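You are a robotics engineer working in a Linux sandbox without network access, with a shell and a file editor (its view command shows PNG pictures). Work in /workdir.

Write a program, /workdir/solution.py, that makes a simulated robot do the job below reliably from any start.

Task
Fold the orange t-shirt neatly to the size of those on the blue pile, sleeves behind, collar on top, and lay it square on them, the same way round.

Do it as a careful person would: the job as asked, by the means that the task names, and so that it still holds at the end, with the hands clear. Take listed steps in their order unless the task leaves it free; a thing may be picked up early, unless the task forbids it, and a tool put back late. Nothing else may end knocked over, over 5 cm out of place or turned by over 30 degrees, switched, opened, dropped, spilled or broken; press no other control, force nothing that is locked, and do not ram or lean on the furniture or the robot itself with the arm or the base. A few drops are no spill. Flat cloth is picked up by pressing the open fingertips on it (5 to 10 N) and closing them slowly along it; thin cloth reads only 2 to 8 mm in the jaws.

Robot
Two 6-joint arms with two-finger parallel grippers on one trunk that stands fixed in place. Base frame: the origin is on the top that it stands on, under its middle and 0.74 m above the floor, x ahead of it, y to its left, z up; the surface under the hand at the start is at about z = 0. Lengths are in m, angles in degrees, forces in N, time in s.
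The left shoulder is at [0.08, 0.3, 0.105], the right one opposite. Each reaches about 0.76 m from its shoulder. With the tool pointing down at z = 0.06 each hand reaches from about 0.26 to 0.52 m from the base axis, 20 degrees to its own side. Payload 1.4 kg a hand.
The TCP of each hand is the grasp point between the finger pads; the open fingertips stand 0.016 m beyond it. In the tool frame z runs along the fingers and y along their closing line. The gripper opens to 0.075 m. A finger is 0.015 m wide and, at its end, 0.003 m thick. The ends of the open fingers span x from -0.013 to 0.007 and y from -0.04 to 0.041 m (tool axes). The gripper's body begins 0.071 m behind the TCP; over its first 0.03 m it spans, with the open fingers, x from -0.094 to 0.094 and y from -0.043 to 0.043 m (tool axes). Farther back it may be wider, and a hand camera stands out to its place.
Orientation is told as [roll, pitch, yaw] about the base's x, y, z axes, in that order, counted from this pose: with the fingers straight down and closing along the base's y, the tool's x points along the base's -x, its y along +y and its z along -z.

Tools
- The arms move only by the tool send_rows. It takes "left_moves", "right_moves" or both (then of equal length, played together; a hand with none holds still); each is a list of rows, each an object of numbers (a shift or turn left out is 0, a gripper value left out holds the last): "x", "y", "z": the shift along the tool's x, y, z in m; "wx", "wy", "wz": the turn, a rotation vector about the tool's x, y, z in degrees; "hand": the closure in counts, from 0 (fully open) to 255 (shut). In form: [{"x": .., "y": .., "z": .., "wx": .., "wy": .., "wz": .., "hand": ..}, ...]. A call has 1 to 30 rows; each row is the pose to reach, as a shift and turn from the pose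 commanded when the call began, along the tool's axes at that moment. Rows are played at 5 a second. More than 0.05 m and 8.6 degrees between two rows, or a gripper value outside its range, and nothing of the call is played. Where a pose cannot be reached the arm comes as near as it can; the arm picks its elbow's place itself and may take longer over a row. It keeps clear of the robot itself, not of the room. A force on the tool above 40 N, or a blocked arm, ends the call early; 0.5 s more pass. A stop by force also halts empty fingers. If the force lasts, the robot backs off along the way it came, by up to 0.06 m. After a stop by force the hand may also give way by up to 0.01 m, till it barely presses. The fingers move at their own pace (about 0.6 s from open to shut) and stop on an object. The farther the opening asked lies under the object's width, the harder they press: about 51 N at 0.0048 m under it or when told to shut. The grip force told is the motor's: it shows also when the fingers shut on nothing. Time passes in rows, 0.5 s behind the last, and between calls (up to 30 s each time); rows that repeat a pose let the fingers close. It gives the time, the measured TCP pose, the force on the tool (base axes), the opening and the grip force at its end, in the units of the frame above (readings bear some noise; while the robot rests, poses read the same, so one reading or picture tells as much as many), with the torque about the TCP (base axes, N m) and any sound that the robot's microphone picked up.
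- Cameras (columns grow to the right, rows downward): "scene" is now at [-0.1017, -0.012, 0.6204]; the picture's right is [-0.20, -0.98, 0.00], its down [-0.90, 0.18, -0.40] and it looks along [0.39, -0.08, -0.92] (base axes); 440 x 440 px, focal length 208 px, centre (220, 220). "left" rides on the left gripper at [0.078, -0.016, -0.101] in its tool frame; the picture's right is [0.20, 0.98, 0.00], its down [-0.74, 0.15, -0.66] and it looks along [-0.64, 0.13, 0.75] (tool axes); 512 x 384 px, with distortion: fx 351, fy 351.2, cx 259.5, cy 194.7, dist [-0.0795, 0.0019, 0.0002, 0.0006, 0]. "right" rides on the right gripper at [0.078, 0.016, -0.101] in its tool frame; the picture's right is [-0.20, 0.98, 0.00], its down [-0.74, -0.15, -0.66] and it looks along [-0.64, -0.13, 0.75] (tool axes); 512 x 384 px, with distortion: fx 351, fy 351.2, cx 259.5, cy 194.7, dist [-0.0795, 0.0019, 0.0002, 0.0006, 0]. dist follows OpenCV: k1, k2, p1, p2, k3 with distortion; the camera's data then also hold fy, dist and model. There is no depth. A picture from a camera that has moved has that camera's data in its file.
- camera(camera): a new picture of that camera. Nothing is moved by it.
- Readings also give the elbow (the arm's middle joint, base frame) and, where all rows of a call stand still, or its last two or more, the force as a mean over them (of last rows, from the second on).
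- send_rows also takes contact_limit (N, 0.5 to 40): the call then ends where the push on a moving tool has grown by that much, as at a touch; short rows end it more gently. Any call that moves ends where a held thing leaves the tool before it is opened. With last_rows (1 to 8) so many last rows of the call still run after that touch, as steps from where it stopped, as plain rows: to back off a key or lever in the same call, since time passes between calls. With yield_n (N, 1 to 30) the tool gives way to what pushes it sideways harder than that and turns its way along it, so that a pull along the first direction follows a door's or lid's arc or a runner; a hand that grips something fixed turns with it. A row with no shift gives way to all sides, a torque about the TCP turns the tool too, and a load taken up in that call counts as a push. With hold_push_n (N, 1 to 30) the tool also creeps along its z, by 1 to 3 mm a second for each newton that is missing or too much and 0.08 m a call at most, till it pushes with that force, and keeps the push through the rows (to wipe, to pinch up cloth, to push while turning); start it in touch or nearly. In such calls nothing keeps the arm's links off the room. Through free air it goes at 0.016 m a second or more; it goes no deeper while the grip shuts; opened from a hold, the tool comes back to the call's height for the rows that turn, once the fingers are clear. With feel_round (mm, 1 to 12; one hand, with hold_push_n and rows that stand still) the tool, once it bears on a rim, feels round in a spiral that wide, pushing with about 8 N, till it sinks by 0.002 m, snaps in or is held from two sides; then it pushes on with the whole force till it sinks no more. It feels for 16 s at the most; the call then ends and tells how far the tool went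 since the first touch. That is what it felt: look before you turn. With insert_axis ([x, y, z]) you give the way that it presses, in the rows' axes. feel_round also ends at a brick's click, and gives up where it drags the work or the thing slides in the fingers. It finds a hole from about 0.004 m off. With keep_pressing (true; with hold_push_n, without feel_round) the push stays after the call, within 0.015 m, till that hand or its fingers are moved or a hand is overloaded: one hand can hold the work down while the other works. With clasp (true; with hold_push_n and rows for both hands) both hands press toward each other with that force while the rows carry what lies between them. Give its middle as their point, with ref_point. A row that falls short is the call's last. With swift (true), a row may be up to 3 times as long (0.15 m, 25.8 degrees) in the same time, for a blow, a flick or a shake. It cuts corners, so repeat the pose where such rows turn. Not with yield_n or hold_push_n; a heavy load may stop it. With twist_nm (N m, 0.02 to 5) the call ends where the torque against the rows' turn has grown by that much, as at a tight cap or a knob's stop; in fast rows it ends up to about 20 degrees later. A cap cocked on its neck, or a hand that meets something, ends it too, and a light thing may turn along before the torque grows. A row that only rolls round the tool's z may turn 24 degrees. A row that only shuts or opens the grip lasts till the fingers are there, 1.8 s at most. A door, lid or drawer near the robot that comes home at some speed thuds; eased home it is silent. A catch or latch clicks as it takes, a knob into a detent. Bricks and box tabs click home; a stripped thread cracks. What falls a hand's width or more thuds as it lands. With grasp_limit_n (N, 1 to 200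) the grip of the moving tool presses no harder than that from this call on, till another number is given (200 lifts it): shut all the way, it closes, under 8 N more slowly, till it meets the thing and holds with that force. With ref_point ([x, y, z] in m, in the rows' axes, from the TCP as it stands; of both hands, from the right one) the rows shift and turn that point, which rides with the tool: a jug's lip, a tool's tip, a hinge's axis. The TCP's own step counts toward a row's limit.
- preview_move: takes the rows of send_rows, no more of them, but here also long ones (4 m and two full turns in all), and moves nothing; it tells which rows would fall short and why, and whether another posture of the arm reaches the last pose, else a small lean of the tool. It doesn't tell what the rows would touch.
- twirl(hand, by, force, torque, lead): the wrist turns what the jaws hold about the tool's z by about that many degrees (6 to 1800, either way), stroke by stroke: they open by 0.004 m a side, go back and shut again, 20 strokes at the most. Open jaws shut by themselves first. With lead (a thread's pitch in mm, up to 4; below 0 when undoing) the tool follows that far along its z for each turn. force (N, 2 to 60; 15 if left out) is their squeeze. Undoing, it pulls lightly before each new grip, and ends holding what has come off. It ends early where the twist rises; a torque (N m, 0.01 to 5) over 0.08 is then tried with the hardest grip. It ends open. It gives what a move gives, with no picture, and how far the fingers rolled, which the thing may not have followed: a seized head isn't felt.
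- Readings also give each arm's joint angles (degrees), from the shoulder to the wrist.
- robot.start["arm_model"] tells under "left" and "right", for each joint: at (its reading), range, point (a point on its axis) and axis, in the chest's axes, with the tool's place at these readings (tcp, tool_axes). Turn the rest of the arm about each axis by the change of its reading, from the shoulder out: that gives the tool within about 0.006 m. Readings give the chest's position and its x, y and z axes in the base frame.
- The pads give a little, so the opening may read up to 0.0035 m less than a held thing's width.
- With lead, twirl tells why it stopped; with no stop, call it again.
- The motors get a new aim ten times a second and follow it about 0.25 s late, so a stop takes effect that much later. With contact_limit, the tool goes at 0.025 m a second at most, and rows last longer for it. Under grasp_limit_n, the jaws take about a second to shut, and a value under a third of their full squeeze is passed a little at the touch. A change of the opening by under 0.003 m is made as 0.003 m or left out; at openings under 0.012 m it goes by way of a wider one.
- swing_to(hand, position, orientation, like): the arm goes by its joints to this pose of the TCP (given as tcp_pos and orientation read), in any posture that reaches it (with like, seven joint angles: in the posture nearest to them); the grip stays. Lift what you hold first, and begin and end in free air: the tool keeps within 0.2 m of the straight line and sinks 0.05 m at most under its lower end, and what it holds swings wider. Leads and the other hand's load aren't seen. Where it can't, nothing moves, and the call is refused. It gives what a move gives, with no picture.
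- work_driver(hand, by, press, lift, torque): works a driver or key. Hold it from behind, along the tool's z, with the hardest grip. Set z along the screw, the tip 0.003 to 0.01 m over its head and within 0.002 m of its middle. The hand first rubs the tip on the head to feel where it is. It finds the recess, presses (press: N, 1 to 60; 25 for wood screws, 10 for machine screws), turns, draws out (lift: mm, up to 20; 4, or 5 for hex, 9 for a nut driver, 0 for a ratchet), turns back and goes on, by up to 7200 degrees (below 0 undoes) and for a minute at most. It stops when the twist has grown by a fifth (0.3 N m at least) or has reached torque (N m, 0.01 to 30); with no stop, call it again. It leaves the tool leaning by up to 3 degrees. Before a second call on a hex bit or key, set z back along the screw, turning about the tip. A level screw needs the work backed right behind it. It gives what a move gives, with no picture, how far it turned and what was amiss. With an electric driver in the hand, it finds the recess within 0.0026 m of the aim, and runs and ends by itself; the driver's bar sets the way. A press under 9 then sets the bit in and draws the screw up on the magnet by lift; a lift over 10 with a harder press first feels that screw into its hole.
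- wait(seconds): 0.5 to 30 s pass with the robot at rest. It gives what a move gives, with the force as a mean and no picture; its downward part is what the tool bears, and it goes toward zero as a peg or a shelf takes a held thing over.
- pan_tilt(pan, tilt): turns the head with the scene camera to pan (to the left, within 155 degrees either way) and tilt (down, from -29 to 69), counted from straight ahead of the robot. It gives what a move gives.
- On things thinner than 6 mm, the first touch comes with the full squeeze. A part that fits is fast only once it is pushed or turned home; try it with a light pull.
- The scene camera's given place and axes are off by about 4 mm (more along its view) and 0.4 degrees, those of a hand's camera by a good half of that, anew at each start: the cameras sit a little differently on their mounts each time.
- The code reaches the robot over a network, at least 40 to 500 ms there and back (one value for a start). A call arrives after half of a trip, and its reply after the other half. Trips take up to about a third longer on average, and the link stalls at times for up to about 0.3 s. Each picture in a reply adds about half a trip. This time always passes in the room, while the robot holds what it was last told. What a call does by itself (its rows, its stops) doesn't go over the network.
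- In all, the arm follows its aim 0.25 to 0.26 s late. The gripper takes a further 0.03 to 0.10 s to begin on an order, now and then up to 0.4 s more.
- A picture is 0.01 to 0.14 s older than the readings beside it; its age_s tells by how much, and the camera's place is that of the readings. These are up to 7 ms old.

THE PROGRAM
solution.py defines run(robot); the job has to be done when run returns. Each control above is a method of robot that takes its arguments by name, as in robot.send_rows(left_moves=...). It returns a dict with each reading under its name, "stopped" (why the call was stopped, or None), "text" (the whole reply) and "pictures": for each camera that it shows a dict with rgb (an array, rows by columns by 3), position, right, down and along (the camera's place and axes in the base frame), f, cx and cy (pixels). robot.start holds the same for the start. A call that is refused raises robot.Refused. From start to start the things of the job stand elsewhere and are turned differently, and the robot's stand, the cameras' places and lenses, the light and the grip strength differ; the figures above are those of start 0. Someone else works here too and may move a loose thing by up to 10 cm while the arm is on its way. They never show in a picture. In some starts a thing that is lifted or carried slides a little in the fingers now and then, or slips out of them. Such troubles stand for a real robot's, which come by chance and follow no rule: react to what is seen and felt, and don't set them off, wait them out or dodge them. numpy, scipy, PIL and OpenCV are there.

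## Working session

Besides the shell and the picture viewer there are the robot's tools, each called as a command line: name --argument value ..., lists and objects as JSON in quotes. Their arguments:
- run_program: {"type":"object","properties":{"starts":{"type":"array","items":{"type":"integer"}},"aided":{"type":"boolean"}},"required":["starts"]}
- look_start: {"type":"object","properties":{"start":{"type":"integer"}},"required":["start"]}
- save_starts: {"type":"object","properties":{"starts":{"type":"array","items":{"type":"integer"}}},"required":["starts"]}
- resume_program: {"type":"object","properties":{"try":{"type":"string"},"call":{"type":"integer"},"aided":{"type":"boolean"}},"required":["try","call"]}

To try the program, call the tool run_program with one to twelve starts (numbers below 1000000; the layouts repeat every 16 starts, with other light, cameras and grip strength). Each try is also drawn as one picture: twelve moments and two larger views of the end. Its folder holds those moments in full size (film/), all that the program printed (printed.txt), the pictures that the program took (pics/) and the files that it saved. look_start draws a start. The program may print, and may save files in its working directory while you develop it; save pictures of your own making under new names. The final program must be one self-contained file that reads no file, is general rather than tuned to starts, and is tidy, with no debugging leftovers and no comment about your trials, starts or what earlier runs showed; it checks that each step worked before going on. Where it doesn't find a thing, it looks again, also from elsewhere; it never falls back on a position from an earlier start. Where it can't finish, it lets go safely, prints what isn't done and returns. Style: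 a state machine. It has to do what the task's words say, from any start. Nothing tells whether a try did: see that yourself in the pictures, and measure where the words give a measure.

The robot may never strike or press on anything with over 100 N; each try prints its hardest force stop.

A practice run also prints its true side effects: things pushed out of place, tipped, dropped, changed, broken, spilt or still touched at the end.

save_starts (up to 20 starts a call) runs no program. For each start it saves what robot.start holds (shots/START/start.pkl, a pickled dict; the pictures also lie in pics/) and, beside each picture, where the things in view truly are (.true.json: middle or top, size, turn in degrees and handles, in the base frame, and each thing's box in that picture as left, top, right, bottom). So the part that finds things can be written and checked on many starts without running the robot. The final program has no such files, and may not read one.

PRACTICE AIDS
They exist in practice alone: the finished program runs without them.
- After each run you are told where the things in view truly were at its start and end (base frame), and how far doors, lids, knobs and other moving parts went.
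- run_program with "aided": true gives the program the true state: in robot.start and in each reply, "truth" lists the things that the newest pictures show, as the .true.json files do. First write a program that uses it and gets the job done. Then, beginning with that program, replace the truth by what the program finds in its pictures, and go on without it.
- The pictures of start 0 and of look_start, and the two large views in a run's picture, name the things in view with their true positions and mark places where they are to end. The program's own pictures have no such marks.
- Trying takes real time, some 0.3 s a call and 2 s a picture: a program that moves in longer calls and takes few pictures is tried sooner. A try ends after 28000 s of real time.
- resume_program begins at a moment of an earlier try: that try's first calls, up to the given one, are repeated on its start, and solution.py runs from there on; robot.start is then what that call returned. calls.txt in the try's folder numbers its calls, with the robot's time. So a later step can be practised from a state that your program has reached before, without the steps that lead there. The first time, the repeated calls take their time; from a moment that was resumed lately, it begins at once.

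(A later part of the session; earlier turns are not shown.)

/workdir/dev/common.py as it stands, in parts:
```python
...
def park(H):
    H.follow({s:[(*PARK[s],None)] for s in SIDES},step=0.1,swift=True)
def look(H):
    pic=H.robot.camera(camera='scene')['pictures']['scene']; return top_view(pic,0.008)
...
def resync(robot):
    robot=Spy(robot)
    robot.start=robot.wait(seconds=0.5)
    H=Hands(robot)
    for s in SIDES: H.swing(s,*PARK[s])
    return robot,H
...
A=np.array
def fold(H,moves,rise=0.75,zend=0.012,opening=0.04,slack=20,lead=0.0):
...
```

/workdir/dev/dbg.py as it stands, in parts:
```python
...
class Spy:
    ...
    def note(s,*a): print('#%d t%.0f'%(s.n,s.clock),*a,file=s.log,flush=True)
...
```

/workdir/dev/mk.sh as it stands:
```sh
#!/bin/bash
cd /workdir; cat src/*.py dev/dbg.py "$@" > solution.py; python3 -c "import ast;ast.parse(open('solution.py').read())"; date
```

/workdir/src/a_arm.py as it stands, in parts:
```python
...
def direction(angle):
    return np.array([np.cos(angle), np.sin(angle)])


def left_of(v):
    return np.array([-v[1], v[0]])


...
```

```bash
cd /workdir && ls runs/010_start4 runs/010_start4/film runs/005_start4 | head -100; cat dev/show.py dev/sheet.py dev/mont.py dev/zoom.py dev/fake.py; cat dev/exp1.py dev/exp4.py
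```

```text
runs/005_start4:
calls.txt
cam004.pkl
cam010.pkl
cam014.pkl
cam021.pkl
cam025.pkl
cam032.pkl
cam036.pkl
cam043.pkl
cam047.pkl
film
film.png
log.txt
pics
printed.txt
solution.py
t004_heap.jpg
t014_line.jpg
t025_line.jpg
t036_line.jpg
t047_diag.jpg

runs/010_start4:
calls.txt
cam009.pkl
cam011.pkl
cam014.pkl
film
film.png
log.txt
pics
printed.txt
solution.py
t014_flat.jpg

runs/010_start4/film:
00_114s.png
01_114s.png
02_114s.png
03_122s.png
04_129s.png
05_129s.png
06_129s.png
07_129s.png
08_133s.png
09_138s.png
10_138s.png
11_138s.png
# show.py RUN_DIR items: cam numbers; 'zN' gives a top zoom
import sys,pickle
sys.path.insert(0,'/workdir/dev')
from zoom import *
import glob
d=glob.glob('/workdir/runs/'+sys.argv[1]+'*')[0] if not sys.argv[1].startswith('/') else sys.argv[1]
ims=[]; H=int(sys.argv[2])
for a in sys.argv[3:]:
    if a[0]=='z': im=zoom(f'{d}/cam{int(a[1:]):03d}.pkl',X=(0.05,0.65),Y=(-0.35,0.4 if a[0]=='z' else .35))
    else:
        p=pickle.load(open(f'{d}/cam{int(a):03d}.pkl','rb'))['pic']; im=p['rgb'][...,::-1]
        if 'dist' in p: im=im[::-1,::-1]
    k=H/im.shape[0]; im=cv2.resize(im,None,fx=k,fy=k,interpolation=cv2.INTER_AREA if k<1 else cv2.INTER_CUBIC); cv2.putText(im,a,(3,14),0,0.5,(0,255,255),1); ims.append(im)
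rows=[[]]
for im in ims:
    if sum(i.shape[1] for i in rows[-1])+im.shape[1]>1800: rows.append([])
    rows[-1].append(im)
rows=[np.hstack(r) for r in rows]; w=max(r.shape[1] for r in rows)
cv2.imwrite('/tmp/a.png',np.vstack([np.pad(r,((0,0),(0,w-r.shape[1]),(0,0))) for r in rows]))
import sys,glob,cv2,numpy as np,re
# sheet.py RUN pattern width starts... : one row per start
run,pat,w=sys.argv[1],sys.argv[2],int(sys.argv[3]); starts=sys.argv[4:] or sorted((d.split('start')[-1] for d in glob.glob(f'/workdir/runs/{run}_*')),key=int)
cols=1760//w; cells=[]
for s in starts:
    fs=[f for f in sorted(glob.glob(f'/workdir/runs/{run}_*start{s}/t*.jpg')) if re.search(pat,f.split('/')[-1])]
    row=[]
    for f in fs:
        im=cv2.imread(f); h=int(w*0.72); k=min(w/im.shape[1],h/im.shape[0]); im=cv2.resize(im,None,fx=k,fy=k,interpolation=cv2.INTER_AREA if k<1 else cv2.INTER_CUBIC)[:h,:w]
        c=np.zeros((h,w,3),np.uint8); c[:im.shape[0],:im.shape[1]]=im
        t=f's{s} '+f.split('/')[-1][1:-4]; cv2.putText(c,t,(2,12),0,0.45,(0,0,0),3); cv2.putText(c,t,(2,12),0,0.45,(0,255,255),1); row.append(c)
    cells.append(row)
n=max(map(len,cells)); blank=np.zeros((int(w*0.72),w,3),np.uint8)
if n<=cols//2 or n==1:
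    flat=[c for r in cells for c in r+[blank]*(n-len(r))]; cols=cols//n*n
else:
    cols=min(cols,n); flat=[c for r in cells for c in r+[blank]*(-len(r)%cols)]
flat+=[blank]*(-len(flat)%cols)
cv2.imwrite('/tmp/a.png',np.vstack([np.hstack(flat[i:i+cols]) for i in range(0,len(flat),cols)]))
import sys,cv2,numpy as np,glob
def mont(files,cols,size,out='/tmp/a.png',label=True):
    ims=[]
    for f in files:
        im=cv2.imread(f) if isinstance(f,str) else f
        if isinstance(f,str) and ('left' in f.split('/')[-1] or 'right' in f.split('/')[-1]): im=im[::-1,::-1]
        s=size/max(im.shape[:2]); im=cv2.resize(im,None,fx=s,fy=s,interpolation=cv2.INTER_AREA if s<1 else cv2.INTER_CUBIC)
        c=np.zeros((size,size,3),np.uint8); c[:im.shape[0],:im.shape[1]]=im[:size,:size]
        if label and isinstance(f,str): cv2.putText(c,f.replace('/workdir/','').replace('runs/','').replace('pics/','').replace('.png','').replace('.jpg','').replace('_start','s'),(2,12),0,0.42,(0,255,255),1)
        ims.append(c)
    while len(ims)%cols: ims.append(np.zeros((size,size,3),np.uint8))
    cv2.imwrite(out,np.vstack([np.hstack(ims[i:i+cols]) for i in range(0,len(ims),cols)]))
if __name__=='__main__':
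    mont(sys.argv[3:],int(sys.argv[1]),int(sys.argv[2]))
import sys,pickle
exec(open('/workdir/src/a_arm.py').read()); exec(open('/workdir/src/b_see.py').read())
def zoom(f,X=(0.05,0.6),Y=(-0.35,0.35),res=0.0008,z=0.004,grid=True):
    d=pickle.load(open(f,'rb')); p=d['pic']
    xs=np.arange(X[1],X[0],-res); ys=np.arange(Y[1],Y[0],-res)
    P=np.stack([*np.meshgrid(xs,ys,indexing='ij'),np.full((len(xs),len(ys)),z)],-1)
    im=cv2.remap(np.ascontiguousarray(p['rgb']),(project(p,P)-0.5).astype('f'),None,cv2.INTER_CUBIC)[...,::-1].copy()
    px=lambda q:(int((Y[1]-q[1])/res),int((X[1]-q[0])/res))
    if grid:
      for x in np.arange(-0.1,0.8,0.1):
        for y in np.arange(-0.5,0.6,0.1):
            cv2.drawMarker(im,px((x,y)),(0,0,0),cv2.MARKER_CROSS,7,1)
            if abs(y-np.floor(Y[1]*10-.3)/10)<.01 or abs(x-np.floor(X[1]*10-.3)/10)<.01: cv2.putText(im,'%.1f,%.1f'%(x,y),px((x,y)),0,0.4,(0,0,0),1)
    for t in d['truth'] or []:
        if 'own_corners' in t:
            for q,c in zip(t['own_corners']+[t['neck']],[(0,255,0)]*2+[(255,255,0)]*2+[(255,0,255)]): cv2.circle(im,px(q),3,c,-1)
    return im
if __name__=='__main__':
    ims=[zoom(f) for f in sys.argv[1:]]
    if len(ims)%2 and len(ims)>1: ims.append(ims[0]*0)
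    cv2.imwrite('/tmp/a.png',np.vstack([np.hstack(ims[i:i+2]) for i in range(0,len(ims),2)]))
# dry run of solution.py against a robot that only follows rows and replays one picture
import sys,os,pickle,numpy as np,runpy
from scipy.spatial.transform import Rotation as Rot
class Fake:
    class Refused(Exception): pass
    def __init__(s,st,pics=None):
        s.start=pickle.load(open(f'/workdir/shots/{st}/start.pkl','rb')); s.r={k:v for k,v in s.start.items() if k!='pictures'}; s.r['text']=''; s.pics=pics
    def pan_tilt(s,**k): return dict(s.r)
    def wait(s,**k): return dict(s.r)
    def swing_to(s,hand,position,orientation): s.r[hand+'_tcp_pos']=position; s.r[hand+'_orientation']=orientation; return dict(s.r)
    def camera(s,camera):
        if s.pics and camera=='scene':
            d=pickle.load(open(s.pics.pop(0) if len(s.pics)>1 else s.pics[0],'rb')); return {'pictures':{camera:d['pic']},'truth':d['truth'],'stopped':None}
        return {'pictures':{camera:s.start['pictures'][camera]},'stopped':None}
    def send_rows(s,swift=False,**k):
        R0=np.diag([-1.,1,-1]); sc=3 if swift else 1
        for h in ('left','right'):
            rows=k.get(h+'_moves')
            if not rows: continue
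            assert len(rows)<=30
            lp=np.zeros(3); lr=Rot.identity()
            for r in rows:
                p=np.array([r[a] for a in 'xyz']); w=Rot.from_rotvec([r['w'+a] for a in 'xyz'],degrees=True)
                assert np.linalg.norm(p-lp)<=0.05*sc and np.degrees((w*lr.inv()).magnitude())<=8.6*sc,(p-lp,np.degrees((w*lr.inv()).magnitude()))
                lp,lr=p,w
            R=Rot.from_euler('xyz',s.r[h+'_orientation'],degrees=True).as_matrix()@R0
            s.r[h+'_tcp_pos']=list((np.array(s.r[h+'_tcp_pos'])+R@lp).round(5)); s.r[h+'_orientation']=list(Rot.from_matrix(R@lr.as_matrix()@R0).as_euler('xyz',degrees=True))
            s.r[h+'_tcp_pos']=[float(v) for v in s.r[h+'_tcp_pos']]
            s.r[h+'_gripper_width']=max(0.003,0.075*(1-rows[-1]['hand']/255)); s.r[h+'_grip_force']=50; n=len(rows)
        s.r['clock']+=0.2*n+0.7
        return dict(s.r)
if __name__=='__main__':
    for st in sys.argv[1:]:
        os.makedirs(f'/tmp/fk_start{st}',exist_ok=True); os.chdir(f'/tmp/fk_start{st}')
        f=Fake(int(st)); runpy.run_path('/workdir/solution.py')['run'](f); print(st,'clock',round(f.r['clock']))
PARK={s:(at([0.30,ARM_BASE[s][1]*1.1],0.22),tool_frame(0.,np.radians(25))) for s in SIDES}
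def radial(side,xy,tilt=0.):
    return tool_frame(heading(np.asarray(xy[:2])-ARM_BASE[side]),np.radians(tilt))
def park(H):
    H.follow({s:[(*PARK[s],None)] for s in SIDES},step=0.1,swift=True)
def look(H):
    pic=H.robot.camera(camera='scene')['pictures']['scene']; return top_view(pic,0.008)
def best_frame(side,xy,close,z=0.0,slack=25):
    "close: closing direction angle"
    dev,flip,tilt=np.meshgrid(np.radians(np.arange(-slack,slack+1,5)),[-1,1],np.radians(np.arange(-45,61,5)),indexing='ij')
    yaw=(close+dev+flip*np.pi/2).ravel(); F=tool_frame(yaw,tilt.ravel())
    j,ok,e,w=solve_arm(side,at(xy,z),F)
    ok&=solve_arm(side,at(xy,z+0.05),F)[1]
    cost=np.abs(tilt.ravel())+np.abs(dev.ravel())*0.8+0.3*np.abs(j[:,5])+np.where(ok,0,100)
    i=cost.argmin(); return cost[i],F[i]
def pinch(H,G,opening=0.045,z=-0.008):
    H.follow({s:[(at(xy,0.10),F,opening)] for s,(xy,F) in G.items()},step=0.1,swift=True)
    H.follow({s:[(at(xy,0.04),F,None),(at(xy,z+0.012),F,None),(at(xy,z),F,None),(at(xy,z),F,None)] for s,(xy,F) in G.items()})
    H.follow({s:[(at(xy,z+dz),F,o) for dz,o in ((0.001,opening*.7),(0.002,opening*.4),(0.003,opening*.15),(0.005,0),(0.008,0),(0.012,0))] for s,(xy,F) in G.items()})
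def plan_line(free,side,L=0.52):
    rng=np.random.default_rng(0); n=6000
    A=rng.uniform([0.1,-0.4],[0.6,0.4],(n,2)); th=rng.uniform(-np.pi,np.pi,n); B=A+L*direction(th).T
    cl=np.min([sample(free,A+(B-A)*t) for t in np.linspace(0,1,7)],0)
    rB=np.linalg.norm(B-ARM_BASE[side],axis=1); rA=np.linalg.norm(A-ARM_BASE[side],axis=1)
    rA2=np.minimum(*[np.linalg.norm(A-ARM_BASE[s],axis=1) for s in SIDES])
    cost=-np.minimum(cl,0.1)*5+3*np.maximum(0,rB-0.42)+5*np.maximum(0,0.2-rB)+3*np.maximum(0,rA2-0.42)+5*np.maximum(0,0.2-rA2)+np.maximum(0,rA-0.5)+3*np.maximum(0,0.25-rA)
    i=cost.argmin(); return A[i],B[i]
def hang_and_lay(H,side,free):
    A,B=plan_line(free,side)
    out=A-ARM_BASE[side]; top=ARM_BASE[side]+unit(out)*np.clip(np.linalg.norm(out),0.28,0.45)
    p=H.tip(side)
    H.follow({side:[(at(p,0.12),None,None)]})
    if H.width(side)<0.0005: H.robot.note('EMPTY')
    F=radial(side,top,105)
    H.follow({side:[(at(top,0.64),F,None)]},step=0.07,swift=True)
    H.follow({side:[(at(top,z),F,None) for z in (0.52,0.64,0.52,0.64,0.64,0.64)]},step=0.14,swift=True)
    H.robot.camera(camera='scene')
    H.follow({side:[(at(top+(B-top)*0.1,0.5),radial(side,top,90),None),(at(top+(B-top)*0.8,0.1),radial(side,B,15),None),(at(B,0.02),radial(side,B,0),None)]},step=0.06,swift=True)
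    H.follow({side:[(at(B,0.02),None,0.05),(at(B,0.02),None,0.05),(at(B,0.03),None,0.05),(at(B,0.12),None,0.05)]})
    return A,B
def run(robot):
    robot=Spy(robot); H=Hands(robot)
    try:
        robot.pan_tilt(pan=0,tilt=55)
        for s in SIDES: H.swing(s,*PARK[s])
        v=look(H); xe=far_edge(v); pile=blue_patch(v)
        X,Y=MAP_XY[...,0],MAP_XY[...,1]
        table=(X<xe)&(X>0.07)&(np.abs(Y)<0.42)&~((X<0.12)&(np.abs(Y)>0.19))
        free=signed_distance(table&~pile)
        m=orange_patch(v); c=MAP_XY[m].mean(0); save_top(robot,v,'heap',[c])
        side='left' if c[1]>0 else 'right'; F=radial(side,c)
        H.follow({side:[(at(c,0.12),F,0.045),(at(c,0.05),F,0.045)]})
        H.follow({side:[(at(c,0.05),F,0)]},hold=1)
        for k in range(3):
            A,B=hang_and_lay(H,side,free)
            park(H); v=look(H); m=orange_patch(v); P=MAP_XY[m]
            d=np.linalg.norm(P-B,axis=1); tip=P[d.argmax()]
            near=P[np.linalg.norm(P-tip,axis=1)<0.05].mean(0); u=unit(near-tip)
            g=tip+u*0.012
            if k<2:
                opts={s:best_frame(s,g,heading(u)+(np.pi/2 if START%2 else 0)) for s in SIDES}
                side=min(SIDES,key=lambda s:opts[s][0]+np.linalg.norm(g-ARM_BASE[s]))
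                save_top(robot,v,'line',[g],[[A,B]])
                pinch(H,{side:(g,opts[side][1])},0.04)
        tip2=P[np.linalg.norm(P-tip,axis=1).argmax()]; u2=unit(P[np.linalg.norm(P-tip2,axis=1)<0.05].mean(0)-tip2); g2=tip2+u2*0.012
        save_top(robot,v,'line',[g,g2],[[A,B]])
        ends=sorted([(g,u),(g2,u2)],key=lambda e:-e[0][1])
        pinch(H,{s:(e[0],best_frame(s,e[0],heading(e[1])+np.pi/2,slack=90)[1]) for s,e in zip(SIDES,ends)},0.04)
        D=np.linalg.norm(g-g2); robot.note('D',D)
        H.follow({s:[(at(H.tip(s),0.1),None,None)] for s in SIDES})
        sg={'left':1,'right':-1}
        H.follow({s:[(np.array([0.42,sg[s]*D/2,0.4]),tool_frame(-sg[s]*0.5,1.1),None)] for s in SIDES})
        H.follow({s:[(np.array([0.42,sg[s]*D/2,z]),None,None) for z in (0.3,0.42,0.3,0.42,0.42,0.42)] for s in SIDES},step=0.14,swift=True)
        robot.camera(camera='scene')
        H.follow({s:[(np.array([0.46,sg[s]*D/2,0.28]),None,None),(np.array([0.22,sg[s]*D/2,0.06]),tool_frame(-sg[s]*0.3,0.),None),(np.array([0.19,sg[s]*D/2,0.05]),None,None)] for s in SIDES})
        H.follow({s:[(H.tip(s),None,0.05)]*3+[(at(H.tip(s),0.13),None,None)] for s in SIDES})
        park(H); v=look(H); save_top(robot,v,'diag')
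    except Exception as e:
        robot.note('EXC',traceback.format_exc()); print('EXC',e)
def run(robot):
    robot,H=resync(robot)
    try:
        G={'left':(A([0.503,0.122]),np.radians(0)),'right':(A([0.497,-0.15]),np.radians(-20))}
        yc=-0.05; D=0.285; sg={'left':1,'right':-1}
        Q={s:A([0.58,yc+sg[s]*D/2]) for s in SIDES}
        F={s:frames_for(s,[G[s],(Q[s],0.)],slack=45)[1] for s in SIDES}
        robot.note({s:[descr(f) for f in F[s]] for s in SIDES})
        pinch(H,{s:(G[s][0],F[s][0]) for s in SIDES},0.04)
        H.follow({s:[(at(H.tip(s),0.1),None,None),(A([0.33,Q[s][1],0.46]),F[s][1],None)] for s in SIDES})
        H.follow({s:[(A([0.33,Q[s][1],z]),F[s][1],None) for z in (0.38,0.48,0.38,0.48,0.48)] for s in SIDES},step=0.14,swift=True)
        robot.camera(camera='scene')
        H.follow({s:[(A([0.23,Q[s][1],0.44]),F[s][1],None),(A([0.5,Q[s][1],0.08]),F[s][1],None),(at(Q[s],0.01),F[s][1],None)] for s in SIDES})
        robot.camera(camera='scene')
        H.follow({s:[(H.tip(s),None,0.03),(H.tip(s)+[0.02,0,0.01],None,0.04),(H.tip(s)+[0.02,0,0.1],None,None)] for s in SIDES})
        park(H); v=look(H); save_top(robot,v,'flat')
    except Exception as e:
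        robot.note('EXC',traceback.format_exc()); print('EXC',e)
```

View /workdir/start0/pics/000_scene.png

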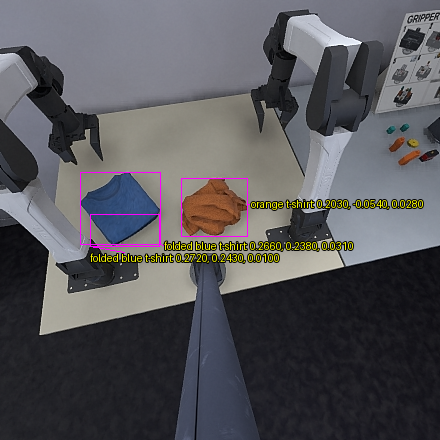

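```bash
cd /workdir && python3 dev/sheet.py 005 'line|diag' 220 && cp /tmp/a.png /tmp/b.png && python3 dev/show.py 010 600 z14 14
```

```text
(no output)
```

View /tmp/a.png

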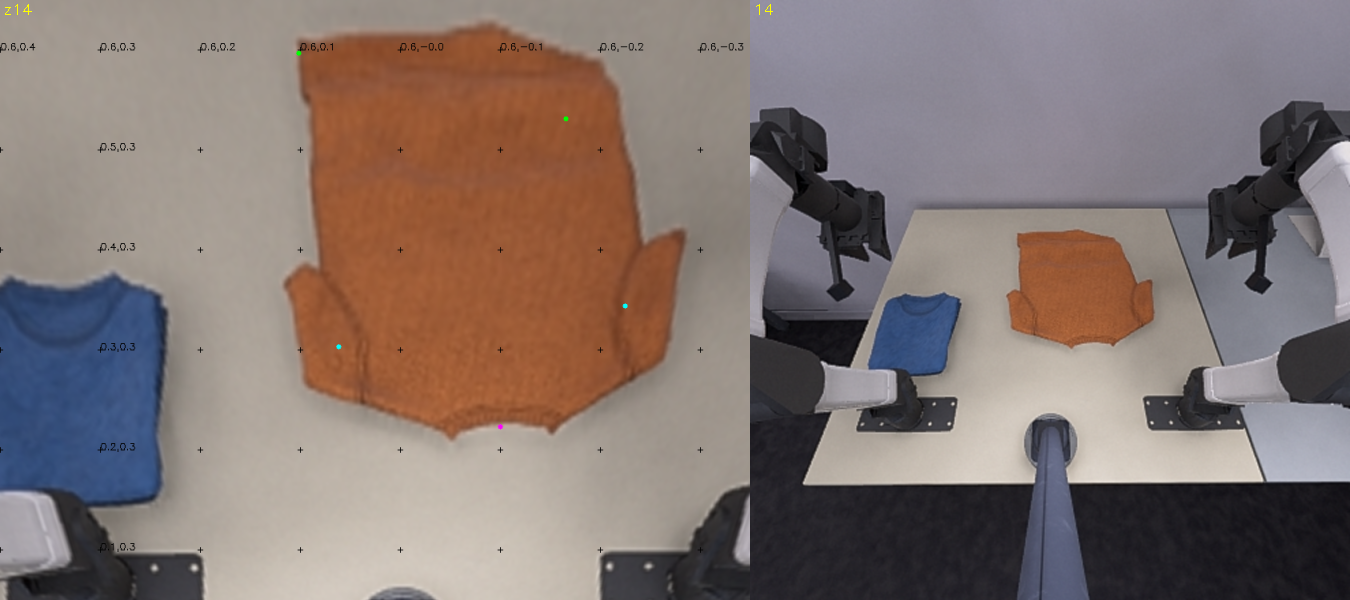

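View /tmp/b.png

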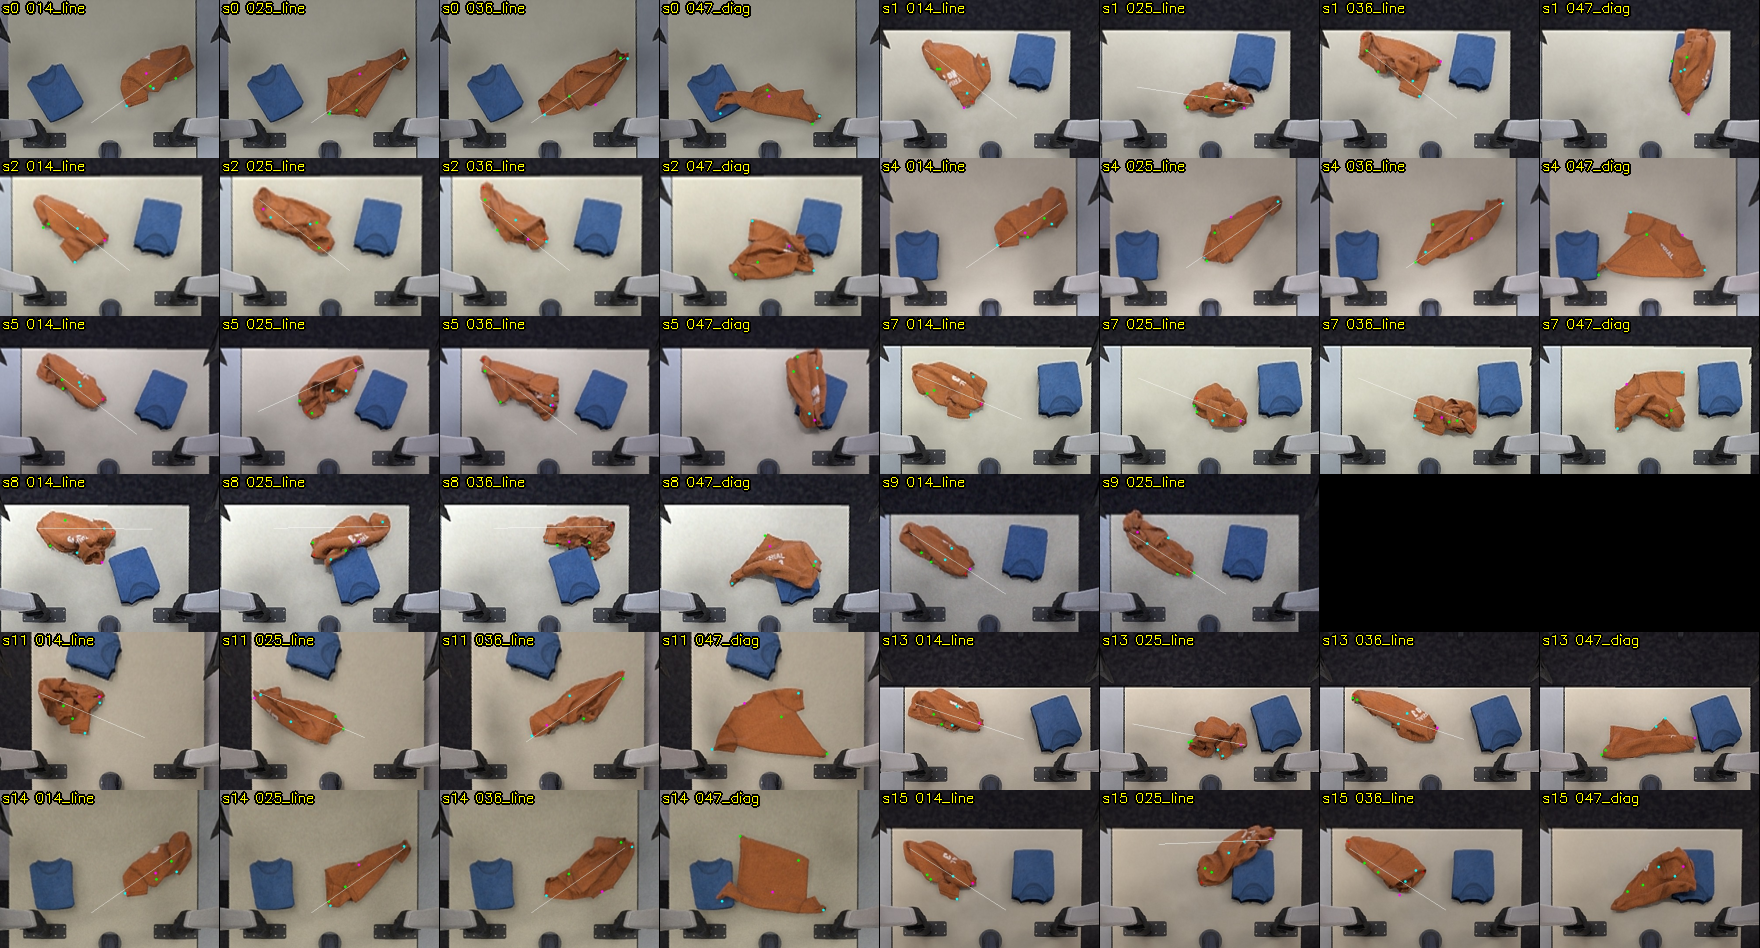

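```bash
cd /workdir && cat > dev/exp5.py <<'E'
def run(robot):
    robot,H=resync(robot)
    try:
        O=A([0.214,-0.102]); a=direction(np.radians(7)); l=left_of(a)
        def mir(p,u0): return p-2*((p-O)@l-u0)*l
        p1,p2=A([0.335,-0.262]),A([0.54,-0.207])
        fold(H,{'right':(p1,mir(p1,-0.09))})
        park(H); look(H)
        fold(H,{'right':(p2,mir(p2,-0.09))})
        park(H); look(H)
        p1,p2=A([0.315,0.09]),A([0.575,0.087])
        fold(H,{'left':(p2,mir(p2,0.09))})
        park(H); look(H)
        fold(H,{'left':(p1,mir(p1,0.09))})
        park(H); look(H)
    except Exception as e:
        robot.note('EXC',traceback.format_exc()); print('EXC',e)
E
dev/mk.sh dev/common.py dev/exp5.py
```

```text
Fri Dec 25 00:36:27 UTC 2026
```

resume_program --try "010_start4" --call 77 --aided true

```text
start 4: the program ran to its end; ended at 200 s after 35 calls; force stops 0; side effects: none; picture: runs/012_start4/film.png
truly, at the start (base frame, m): orange t-shirt middle [0.183, -0.14, 0.028], its own corners (two of the hem, then the upper outer ends) [[0.125, -0.11, 0.002], [0.136, -0.202, 0.002], [0.161, -0.234, 0.001], [0.156, -0.051, 0.001]], the middle of its top edge [0.277, -0.18, 0.002], 20% lying open; folded blue t-shirt middle [0.247, 0.321, 0.031], turned -88.0 degrees; folded blue t-shirt middle [0.257, 0.325, 0.01], turned -91.0 degrees
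truly, at the end (base frame, m): orange t-shirt middle [0.419, -0.083, 0.01], its own corners (two of the hem, then the upper outer ends) [[0.591, -0.032, 0.035], [0.551, -0.165, 0.013], [0.332, -0.143, 0.01], [0.331, -0.064, 0.018]], the middle of its top edge [0.227, -0.093, 0.002], 46% lying open; folded blue t-shirt middle [0.247, 0.321, 0.031], turned -88.0 degrees; folded blue t-shirt middle [0.257, 0.325, 0.01], turned -91.0 degrees
```

```bash
cd /workdir && cut -c1-190 runs/012_start4/log.txt; ls runs/012_start4/*.pkl; python3 dev/show.py 012 400 $(ls runs/012_start4/*.pkl | sed 's/.*cam0*\([0-9]*\).pkl/z\1/')
```

```text
  1 wait t139.3 w1
  2 swing_to t140.2 w1 L [0.2934, 0.3304, 0.2324] F[0.1, 1.3, -1.2] w0.0403 g0
  3 swing_to t141.3 w2 R [0.2934, -0.3295, 0.2357] F[-0.4, 0.8, 0.8] w0.0402 g0
#3 t141 right 0.002870013064882144 ['yaw7 tilt-0', 'yaw7 tilt-0']
  4 send_rows t142.9 w2 R [0.3334, -0.2628, 0.113] F[0.6, 0.1, -1.2] w0.0395 g0 n=2
  5 send_rows t144.7 w6 R [0.3338, -0.262, 0.0187] F[2.2, 0.0, 8.3] w0.0394 g0 n=5
  6 send_rows t146.7 w14 R [0.3332, -0.2615, 0.0209] F[4.2, 1.6, 0.7] w0.0025 g60 n=6
  7 send_rows t149.4 w25 R [0.3138, -0.094, 0.0302] F[4.1, 0.0, 3.2] w0.0025 g60 n=10
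  8 camera t149.4 w26 scene oc [[0.595, 0.097, 0.002], [0.53, -0.163, 0.002], [0.327, -0.136, 0.01], [0.302, 0.059, 0.001]] neck [0.223, -0.108, 0.002] open 0.69 top 0.043
  9 send_rows t156.4 w60 R [0.3091, -0.0777, 0.1127] F[-1.8, -3.3, -4.9] w0.0295 g0 n=5
  10 send_rows t157.8 w64 L [0.2939, 0.3301, 0.2344] F[-1.3, 0.1, -2.4] w0.0750 g0 R [0.2945, -0.3314, 0.236] F[1.4, 0.8, 2.9] w0.0295 g0 n=3
  11 camera t157.8 w65 scene oc [[0.595, 0.097, 0.002], [0.53, -0.163, 0.002], [0.327, -0.141, 0.01], [0.302, 0.059, 0.001]] neck [0.223, -0.108, 0.002] open 0.69 top 0.044
#11 t158 right 0.6111642487156664 ['yaw7 tilt15', 'yaw7 tilt20']
  12 send_rows t159.8 w66 R [0.5349, -0.21, 0.1125] F[-15.3, -2.9, -5.6] w0.0395 g0 n=3
  13 send_rows t161.5 w71 R [0.537, -0.2071, 0.0219] F[7.0, 1.6, 6.7] w0.0395 g0 n=5
  14 send_rows t163.7 w82 R [0.5372, -0.2063, 0.0233] F[-6.3, -0.5, 0.0] w0.0016 g60 n=6
  15 send_rows t165.7 w98 R [0.5213, -0.1005, 0.0321] F[1.9, -0.8, 2.0] w0.0016 g60 n=6
  16 camera t165.7 w101 scene oc [[0.596, 0.096, 0.002], [0.542, -0.158, 0.02], [0.331, -0.146, 0.011], [0.302, 0.059, 0.001]] neck [0.223, -0.108, 0.002] open 0.68 top 0.038
  17 send_rows t168.1 w109 R [0.5194, -0.0817, 0.1134] F[10.4, 5.3, 3.8] w0.0296 g0 n=5
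  18 send_rows t169.7 w110 L [0.294, 0.3303, 0.2345] F[-0.8, 0.0, -1.3] w0.0750 g0 R [0.2963, -0.3304, 0.2391] F[2.4, 1.0, 2.5] w0.0296 g0 n=4
  19 camera t169.7 w111 scene oc [[0.596, 0.096, 0.002], [0.548, -0.166, 0.013], [0.331, -0.146, 0.011], [0.302, 0.059, 0.001]] neck [0.223, -0.108, 0.002] open 0.69 top 0.035
#19 t170 left 1.4013362496821782 ['yaw2 tilt30', 'yaw2 tilt45']
  20 send_rows t171.8 w112 L [0.5656, 0.0895, 0.1073] F[-1.7, 1.0, 0.3] w0.0400 g0 n=4
  21 send_rows t173.5 w115 L [0.5699, 0.0869, 0.0166] F[0.2, -0.7, 1.3] w0.0400 g0 n=5
  22 send_rows t175.9 w130 L [0.5682, 0.085, 0.0197] F[3.4, -1.1, -0.8] w0.0022 g60 n=6
  23 send_rows t178.3 w145 L [0.5772, -0.0187, 0.028] F[10.7, -8.2, 1.8] w0.0022 g61 n=7
  24 camera t178.3 w148 scene oc [[0.583, -0.007, 0.04], [0.551, -0.165, 0.013], [0.333, -0.143, 0.011], [0.324, 0.057, 0.001]] neck [0.227, -0.1, 0.002] open 0.6 top 0.042
  25 send_rows t181.1 w162 L [0.5797, -0.038, 0.1082] F[11.1, -9.7, 2.9] w0.0302 g0 n=5
  26 send_rows t182.9 w167 L [0.2916, 0.3284, 0.2315] F[0.4, -1.7, -5.0] w0.0302 g0 R [0.2962, -0.3305, 0.2387] F[1.2, 0.7, 2.0] w0.0296 g0 n=5
  27 camera t182.9 w168 scene oc [[0.596, 0.006, 0.049], [0.551, -0.165, 0.013], [0.333, -0.143, 0.011], [0.323, 0.057, 0.001]] neck [0.227, -0.1, 0.002] open 0.61 top 0.05
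#27 t183 left 0.24719554214292383 ['yaw7 tilt-0', 'yaw7 tilt10']
  28 send_rows t184.7 w169 L [0.3142, 0.0875, 0.1113] F[1.5, -0.3, 0.3] w0.0399 g0 n=3
  29 send_rows t186.5 w178 L [0.3134, 0.0864, 0.0195] F[1.7, -1.1, 6.9] w0.0398 g0 n=5
  30 send_rows t188.4 w193 L [0.3139, 0.0847, 0.0228] F[-0.1, -0.5, 0.6] w0.0032 g54 n=6
  31 send_rows t191.2 w209 L [0.3339, -0.0866, 0.0329] F[3.4, -1.5, 2.3] w0.0032 g54 n=10
  32 camera t191.2 w211 scene oc [[0.591, -0.032, 0.036], [0.551, -0.165, 0.013], [0.332, -0.139, 0.009], [0.331, -0.07, 0.016]] neck [0.227, -0.092, 0.002] open 0.46 top 0.046
  33 send_rows t198.1 w251 L [0.3352, -0.1042, 0.111] F[-0.5, 1.4, -3.5] w0.0303 g0 n=5
  34 send_rows t199.9 w253 L [0.2946, 0.3303, 0.2343] F[-3.2, -1.9, -6.4] w0.0303 g0 R [0.2958, -0.3306, 0.2376] F[0.0, 0.4, 1.1] w0.0296 g0 n=5
  35 camera t199.9 w254 scene oc [[0.591, -0.032, 0.035], [0.551, -0.165, 0.013], [0.332, -0.143, 0.01], [0.331, -0.064, 0.018]] neck [0.227, -0.093, 0.002] open 0.46 top 0.046
runs/012_start4/cam008.pkl
runs/012_start4/cam011.pkl
runs/012_start4/cam016.pkl
runs/012_start4/cam019.pkl
runs/012_start4/cam024.pkl
runs/012_start4/cam027.pkl
runs/012_start4/cam032.pkl
runs/012_start4/cam035.pkl
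```

View /tmp/a.png

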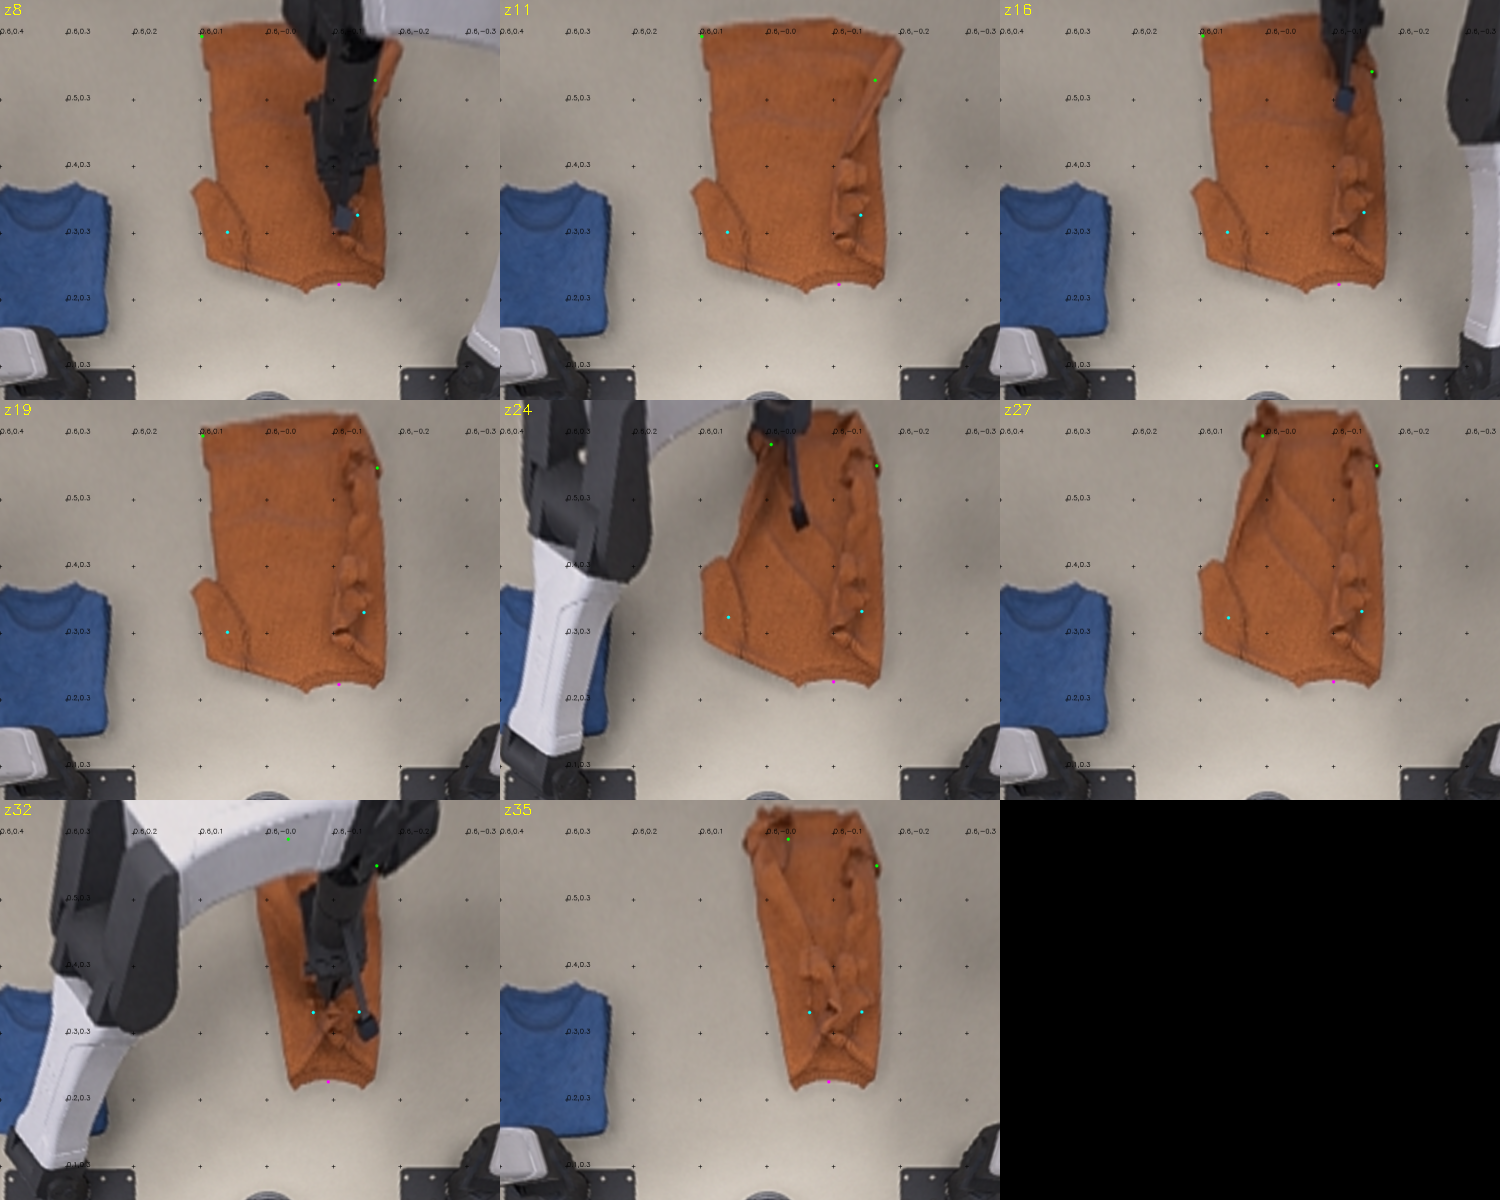

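View /workdir/runs/012_start4/film.png

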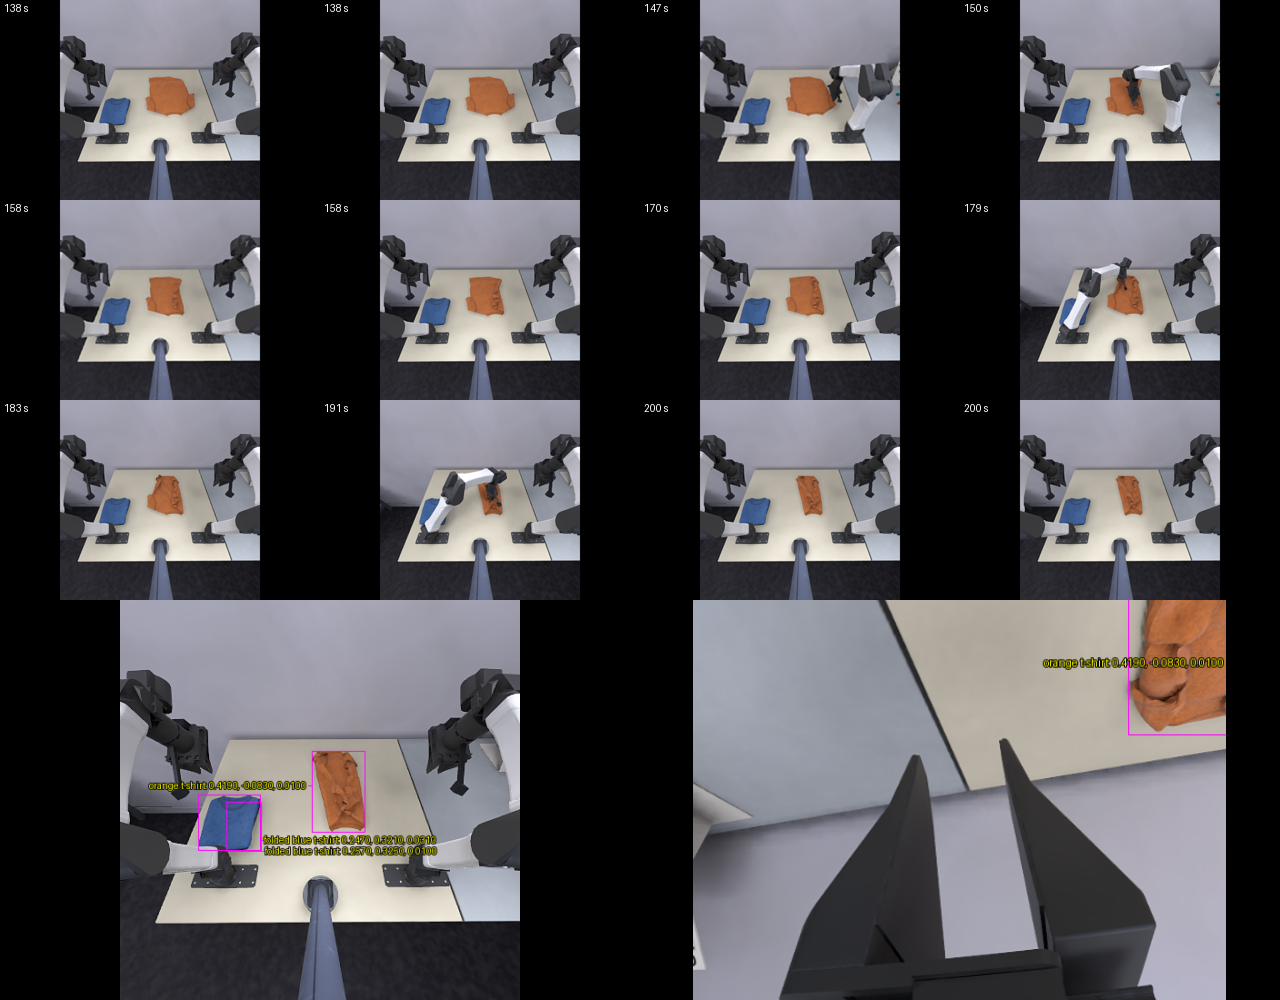

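```bash
cd /workdir && ls runs/007_start11/*.pkl runs/006_start4/*.pkl; tail -2 runs/007_start11/calls.txt runs/006_start4/calls.txt | cut -c1-200; python3 dev/zoom.py $(ls runs/007_start11/*.pkl | tail -1) $(ls runs/006_start4/*.pkl | tail -1); cat dev/exp2.py; cat dev/exp3.py | head -30
```

```text
runs/006_start4/cam007.pkl
runs/006_start4/cam008.pkl
runs/006_start4/cam011.pkl
runs/006_start4/cam013.pkl
runs/006_start4/cam016.pkl
runs/007_start11/cam007.pkl
runs/007_start11/cam008.pkl
runs/007_start11/cam011.pkl
runs/007_start11/cam013.pkl
runs/007_start11/cam016.pkl
def resync(robot):
    robot=Spy(robot)
    robot.start=robot.wait(seconds=0.5)
    H=Hands(robot)
    for s in SIDES: H.swing(s,*PARK[s])
    return robot,H
def run(robot):
    robot,H=resync(robot)
    try:
        if START==4: G={'left':((0.425,0.0),np.radians(-20)),'right':((0.25,-0.212),np.radians(-62))}; x0,x1,yc=0.56,0.17,-0.06
        else: G={'left':((0.262,0.203),np.radians(60)),'right':((0.428,-0.04),np.radians(12))}; x0,x1,yc=0.5,0.15,0.0
        F={s:best_frame(s,np.array(G[s][0]),G[s][1],slack=10)[1] for s in SIDES}
        robot.note({s:(np.degrees(heading(-F[s][:2,0])).round(),F[s][:,2].round(2)) for s in SIDES})
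        pinch(H,{s:(np.array(G[s][0]),F[s]) for s in SIDES},0.04)
        for s in SIDES: robot.camera(camera=s)
        D=np.linalg.norm(np.array(G['left'][0])-G['right'][0])+0.005
        u=np.array(G['left'][0])-G['right'][0]; turn=Rotation.from_euler('z',np.pi/2-heading(u)).as_matrix()
        sg={'left':1,'right':-1}
        H.follow({s:[(at(H.tip(s),0.1),None,None),(np.array([0.42,yc+sg[s]*D/2,0.44]),turn@F[s],None)] for s in SIDES})
        H.follow({s:[(np.array([0.42,yc+sg[s]*D/2,z]),turn@F[s],None) for z in (0.35,0.44,0.35,0.44,0.44)] for s in SIDES},step=0.14,swift=True)
        robot.camera(camera='scene')
        H.follow({s:[(np.array([x0,yc+sg[s]*D/2,0.38]),turn@F[s],None),(np.array([x1+0.05,yc+sg[s]*D/2,0.04]),turn@F[s],None),(np.array([x1,yc+sg[s]*D/2,0.008]),None,None)] for s in SIDES})
        robot.camera(camera='scene')
        H.follow({s:[(H.tip(s),None,0.03),(H.tip(s)+[-0.02,0,0.01],None,0.04),(H.tip(s)+[-0.03,0,0.1],None,None)] for s in SIDES})
        park(H); v=look(H); save_top(robot,v,'flat')
    except Exception as e:
        robot.note('EXC',traceback.format_exc()); print('EXC',e)
def run(robot):
    H=Hands(robot); rng=np.random.default_rng(START); out=[]
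    for s in SIDES: H.swing(s,*PARK[s])
    t0=time.time()
    def prev(paths):
        r=robot.preview_move(**{s+'_moves':[H._row(s,p,F,0.04) for p,F in path] for s,path in paths.items()})
        if len(out)<3: print({k:v for k,v in r.items()})
        out.append((paths,r['text']))
    while time.time()-t0<200 and len(out)<600:
        if START%2==0:
            s=SIDES[rng.integers(2)]
            az=rng.uniform(-0.7,1.9)*(-1 if s=='left' else 1); r=rng.uniform(0.08,0.3); z=rng.choice([0.,0.,0.05,0.12])
            p=at(ARM_BASE[s]+r*direction(az),z); F=tool_frame(az+rng.uniform(-2,2),np.radians(rng.uniform(-30,35)))
            p0=at(ARM_BASE[s]+0.32*direction(az*0.6),0.08); F0=tool_frame(az*0.6,0.1)
            p1=at(ARM_BASE[s]+0.32*direction(az),z)
            if not (solve_arm(s,p,F)[1] and solve_arm(s,p1,F)[1]): continue
            prev({s:[(p0,F0),(p1,F),(p,F)]})
        else:
            c=rng.uniform([0.18,-0.2],[0.5,0.2]); u=direction(np.pi/2+rng.uniform(-1.7,1.7)); d=rng.uniform(0.08,0.3); z=rng.choice([0.,0.,0.1])
            paths={}
            for s,k in zip(SIDES,(1,-1)):
                p=at(c+k*u*d/2,z); az=heading(p[:2]-ARM_BASE[s]); F=tool_frame(az+rng.uniform(-1.8,1.8),np.radians(rng.uniform(-15,40)))
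                p1=p+at(k*u*0.05,0)+[0,k*0.07,0]
                if solve_arm(s,p,F)[1] and solve_arm(s,p1,F)[1] and min(np.linalg.norm(q[:2]-ARM_BASE[s]) for q in (p,p1))>0.24: paths[s]=[(p1,F),(p,F)]
            if len(paths)==2: prev(paths)
    pickle.dump(out,open('prev.pkl','wb')); print(len(out))tail: option used in invalid context -- 2
```

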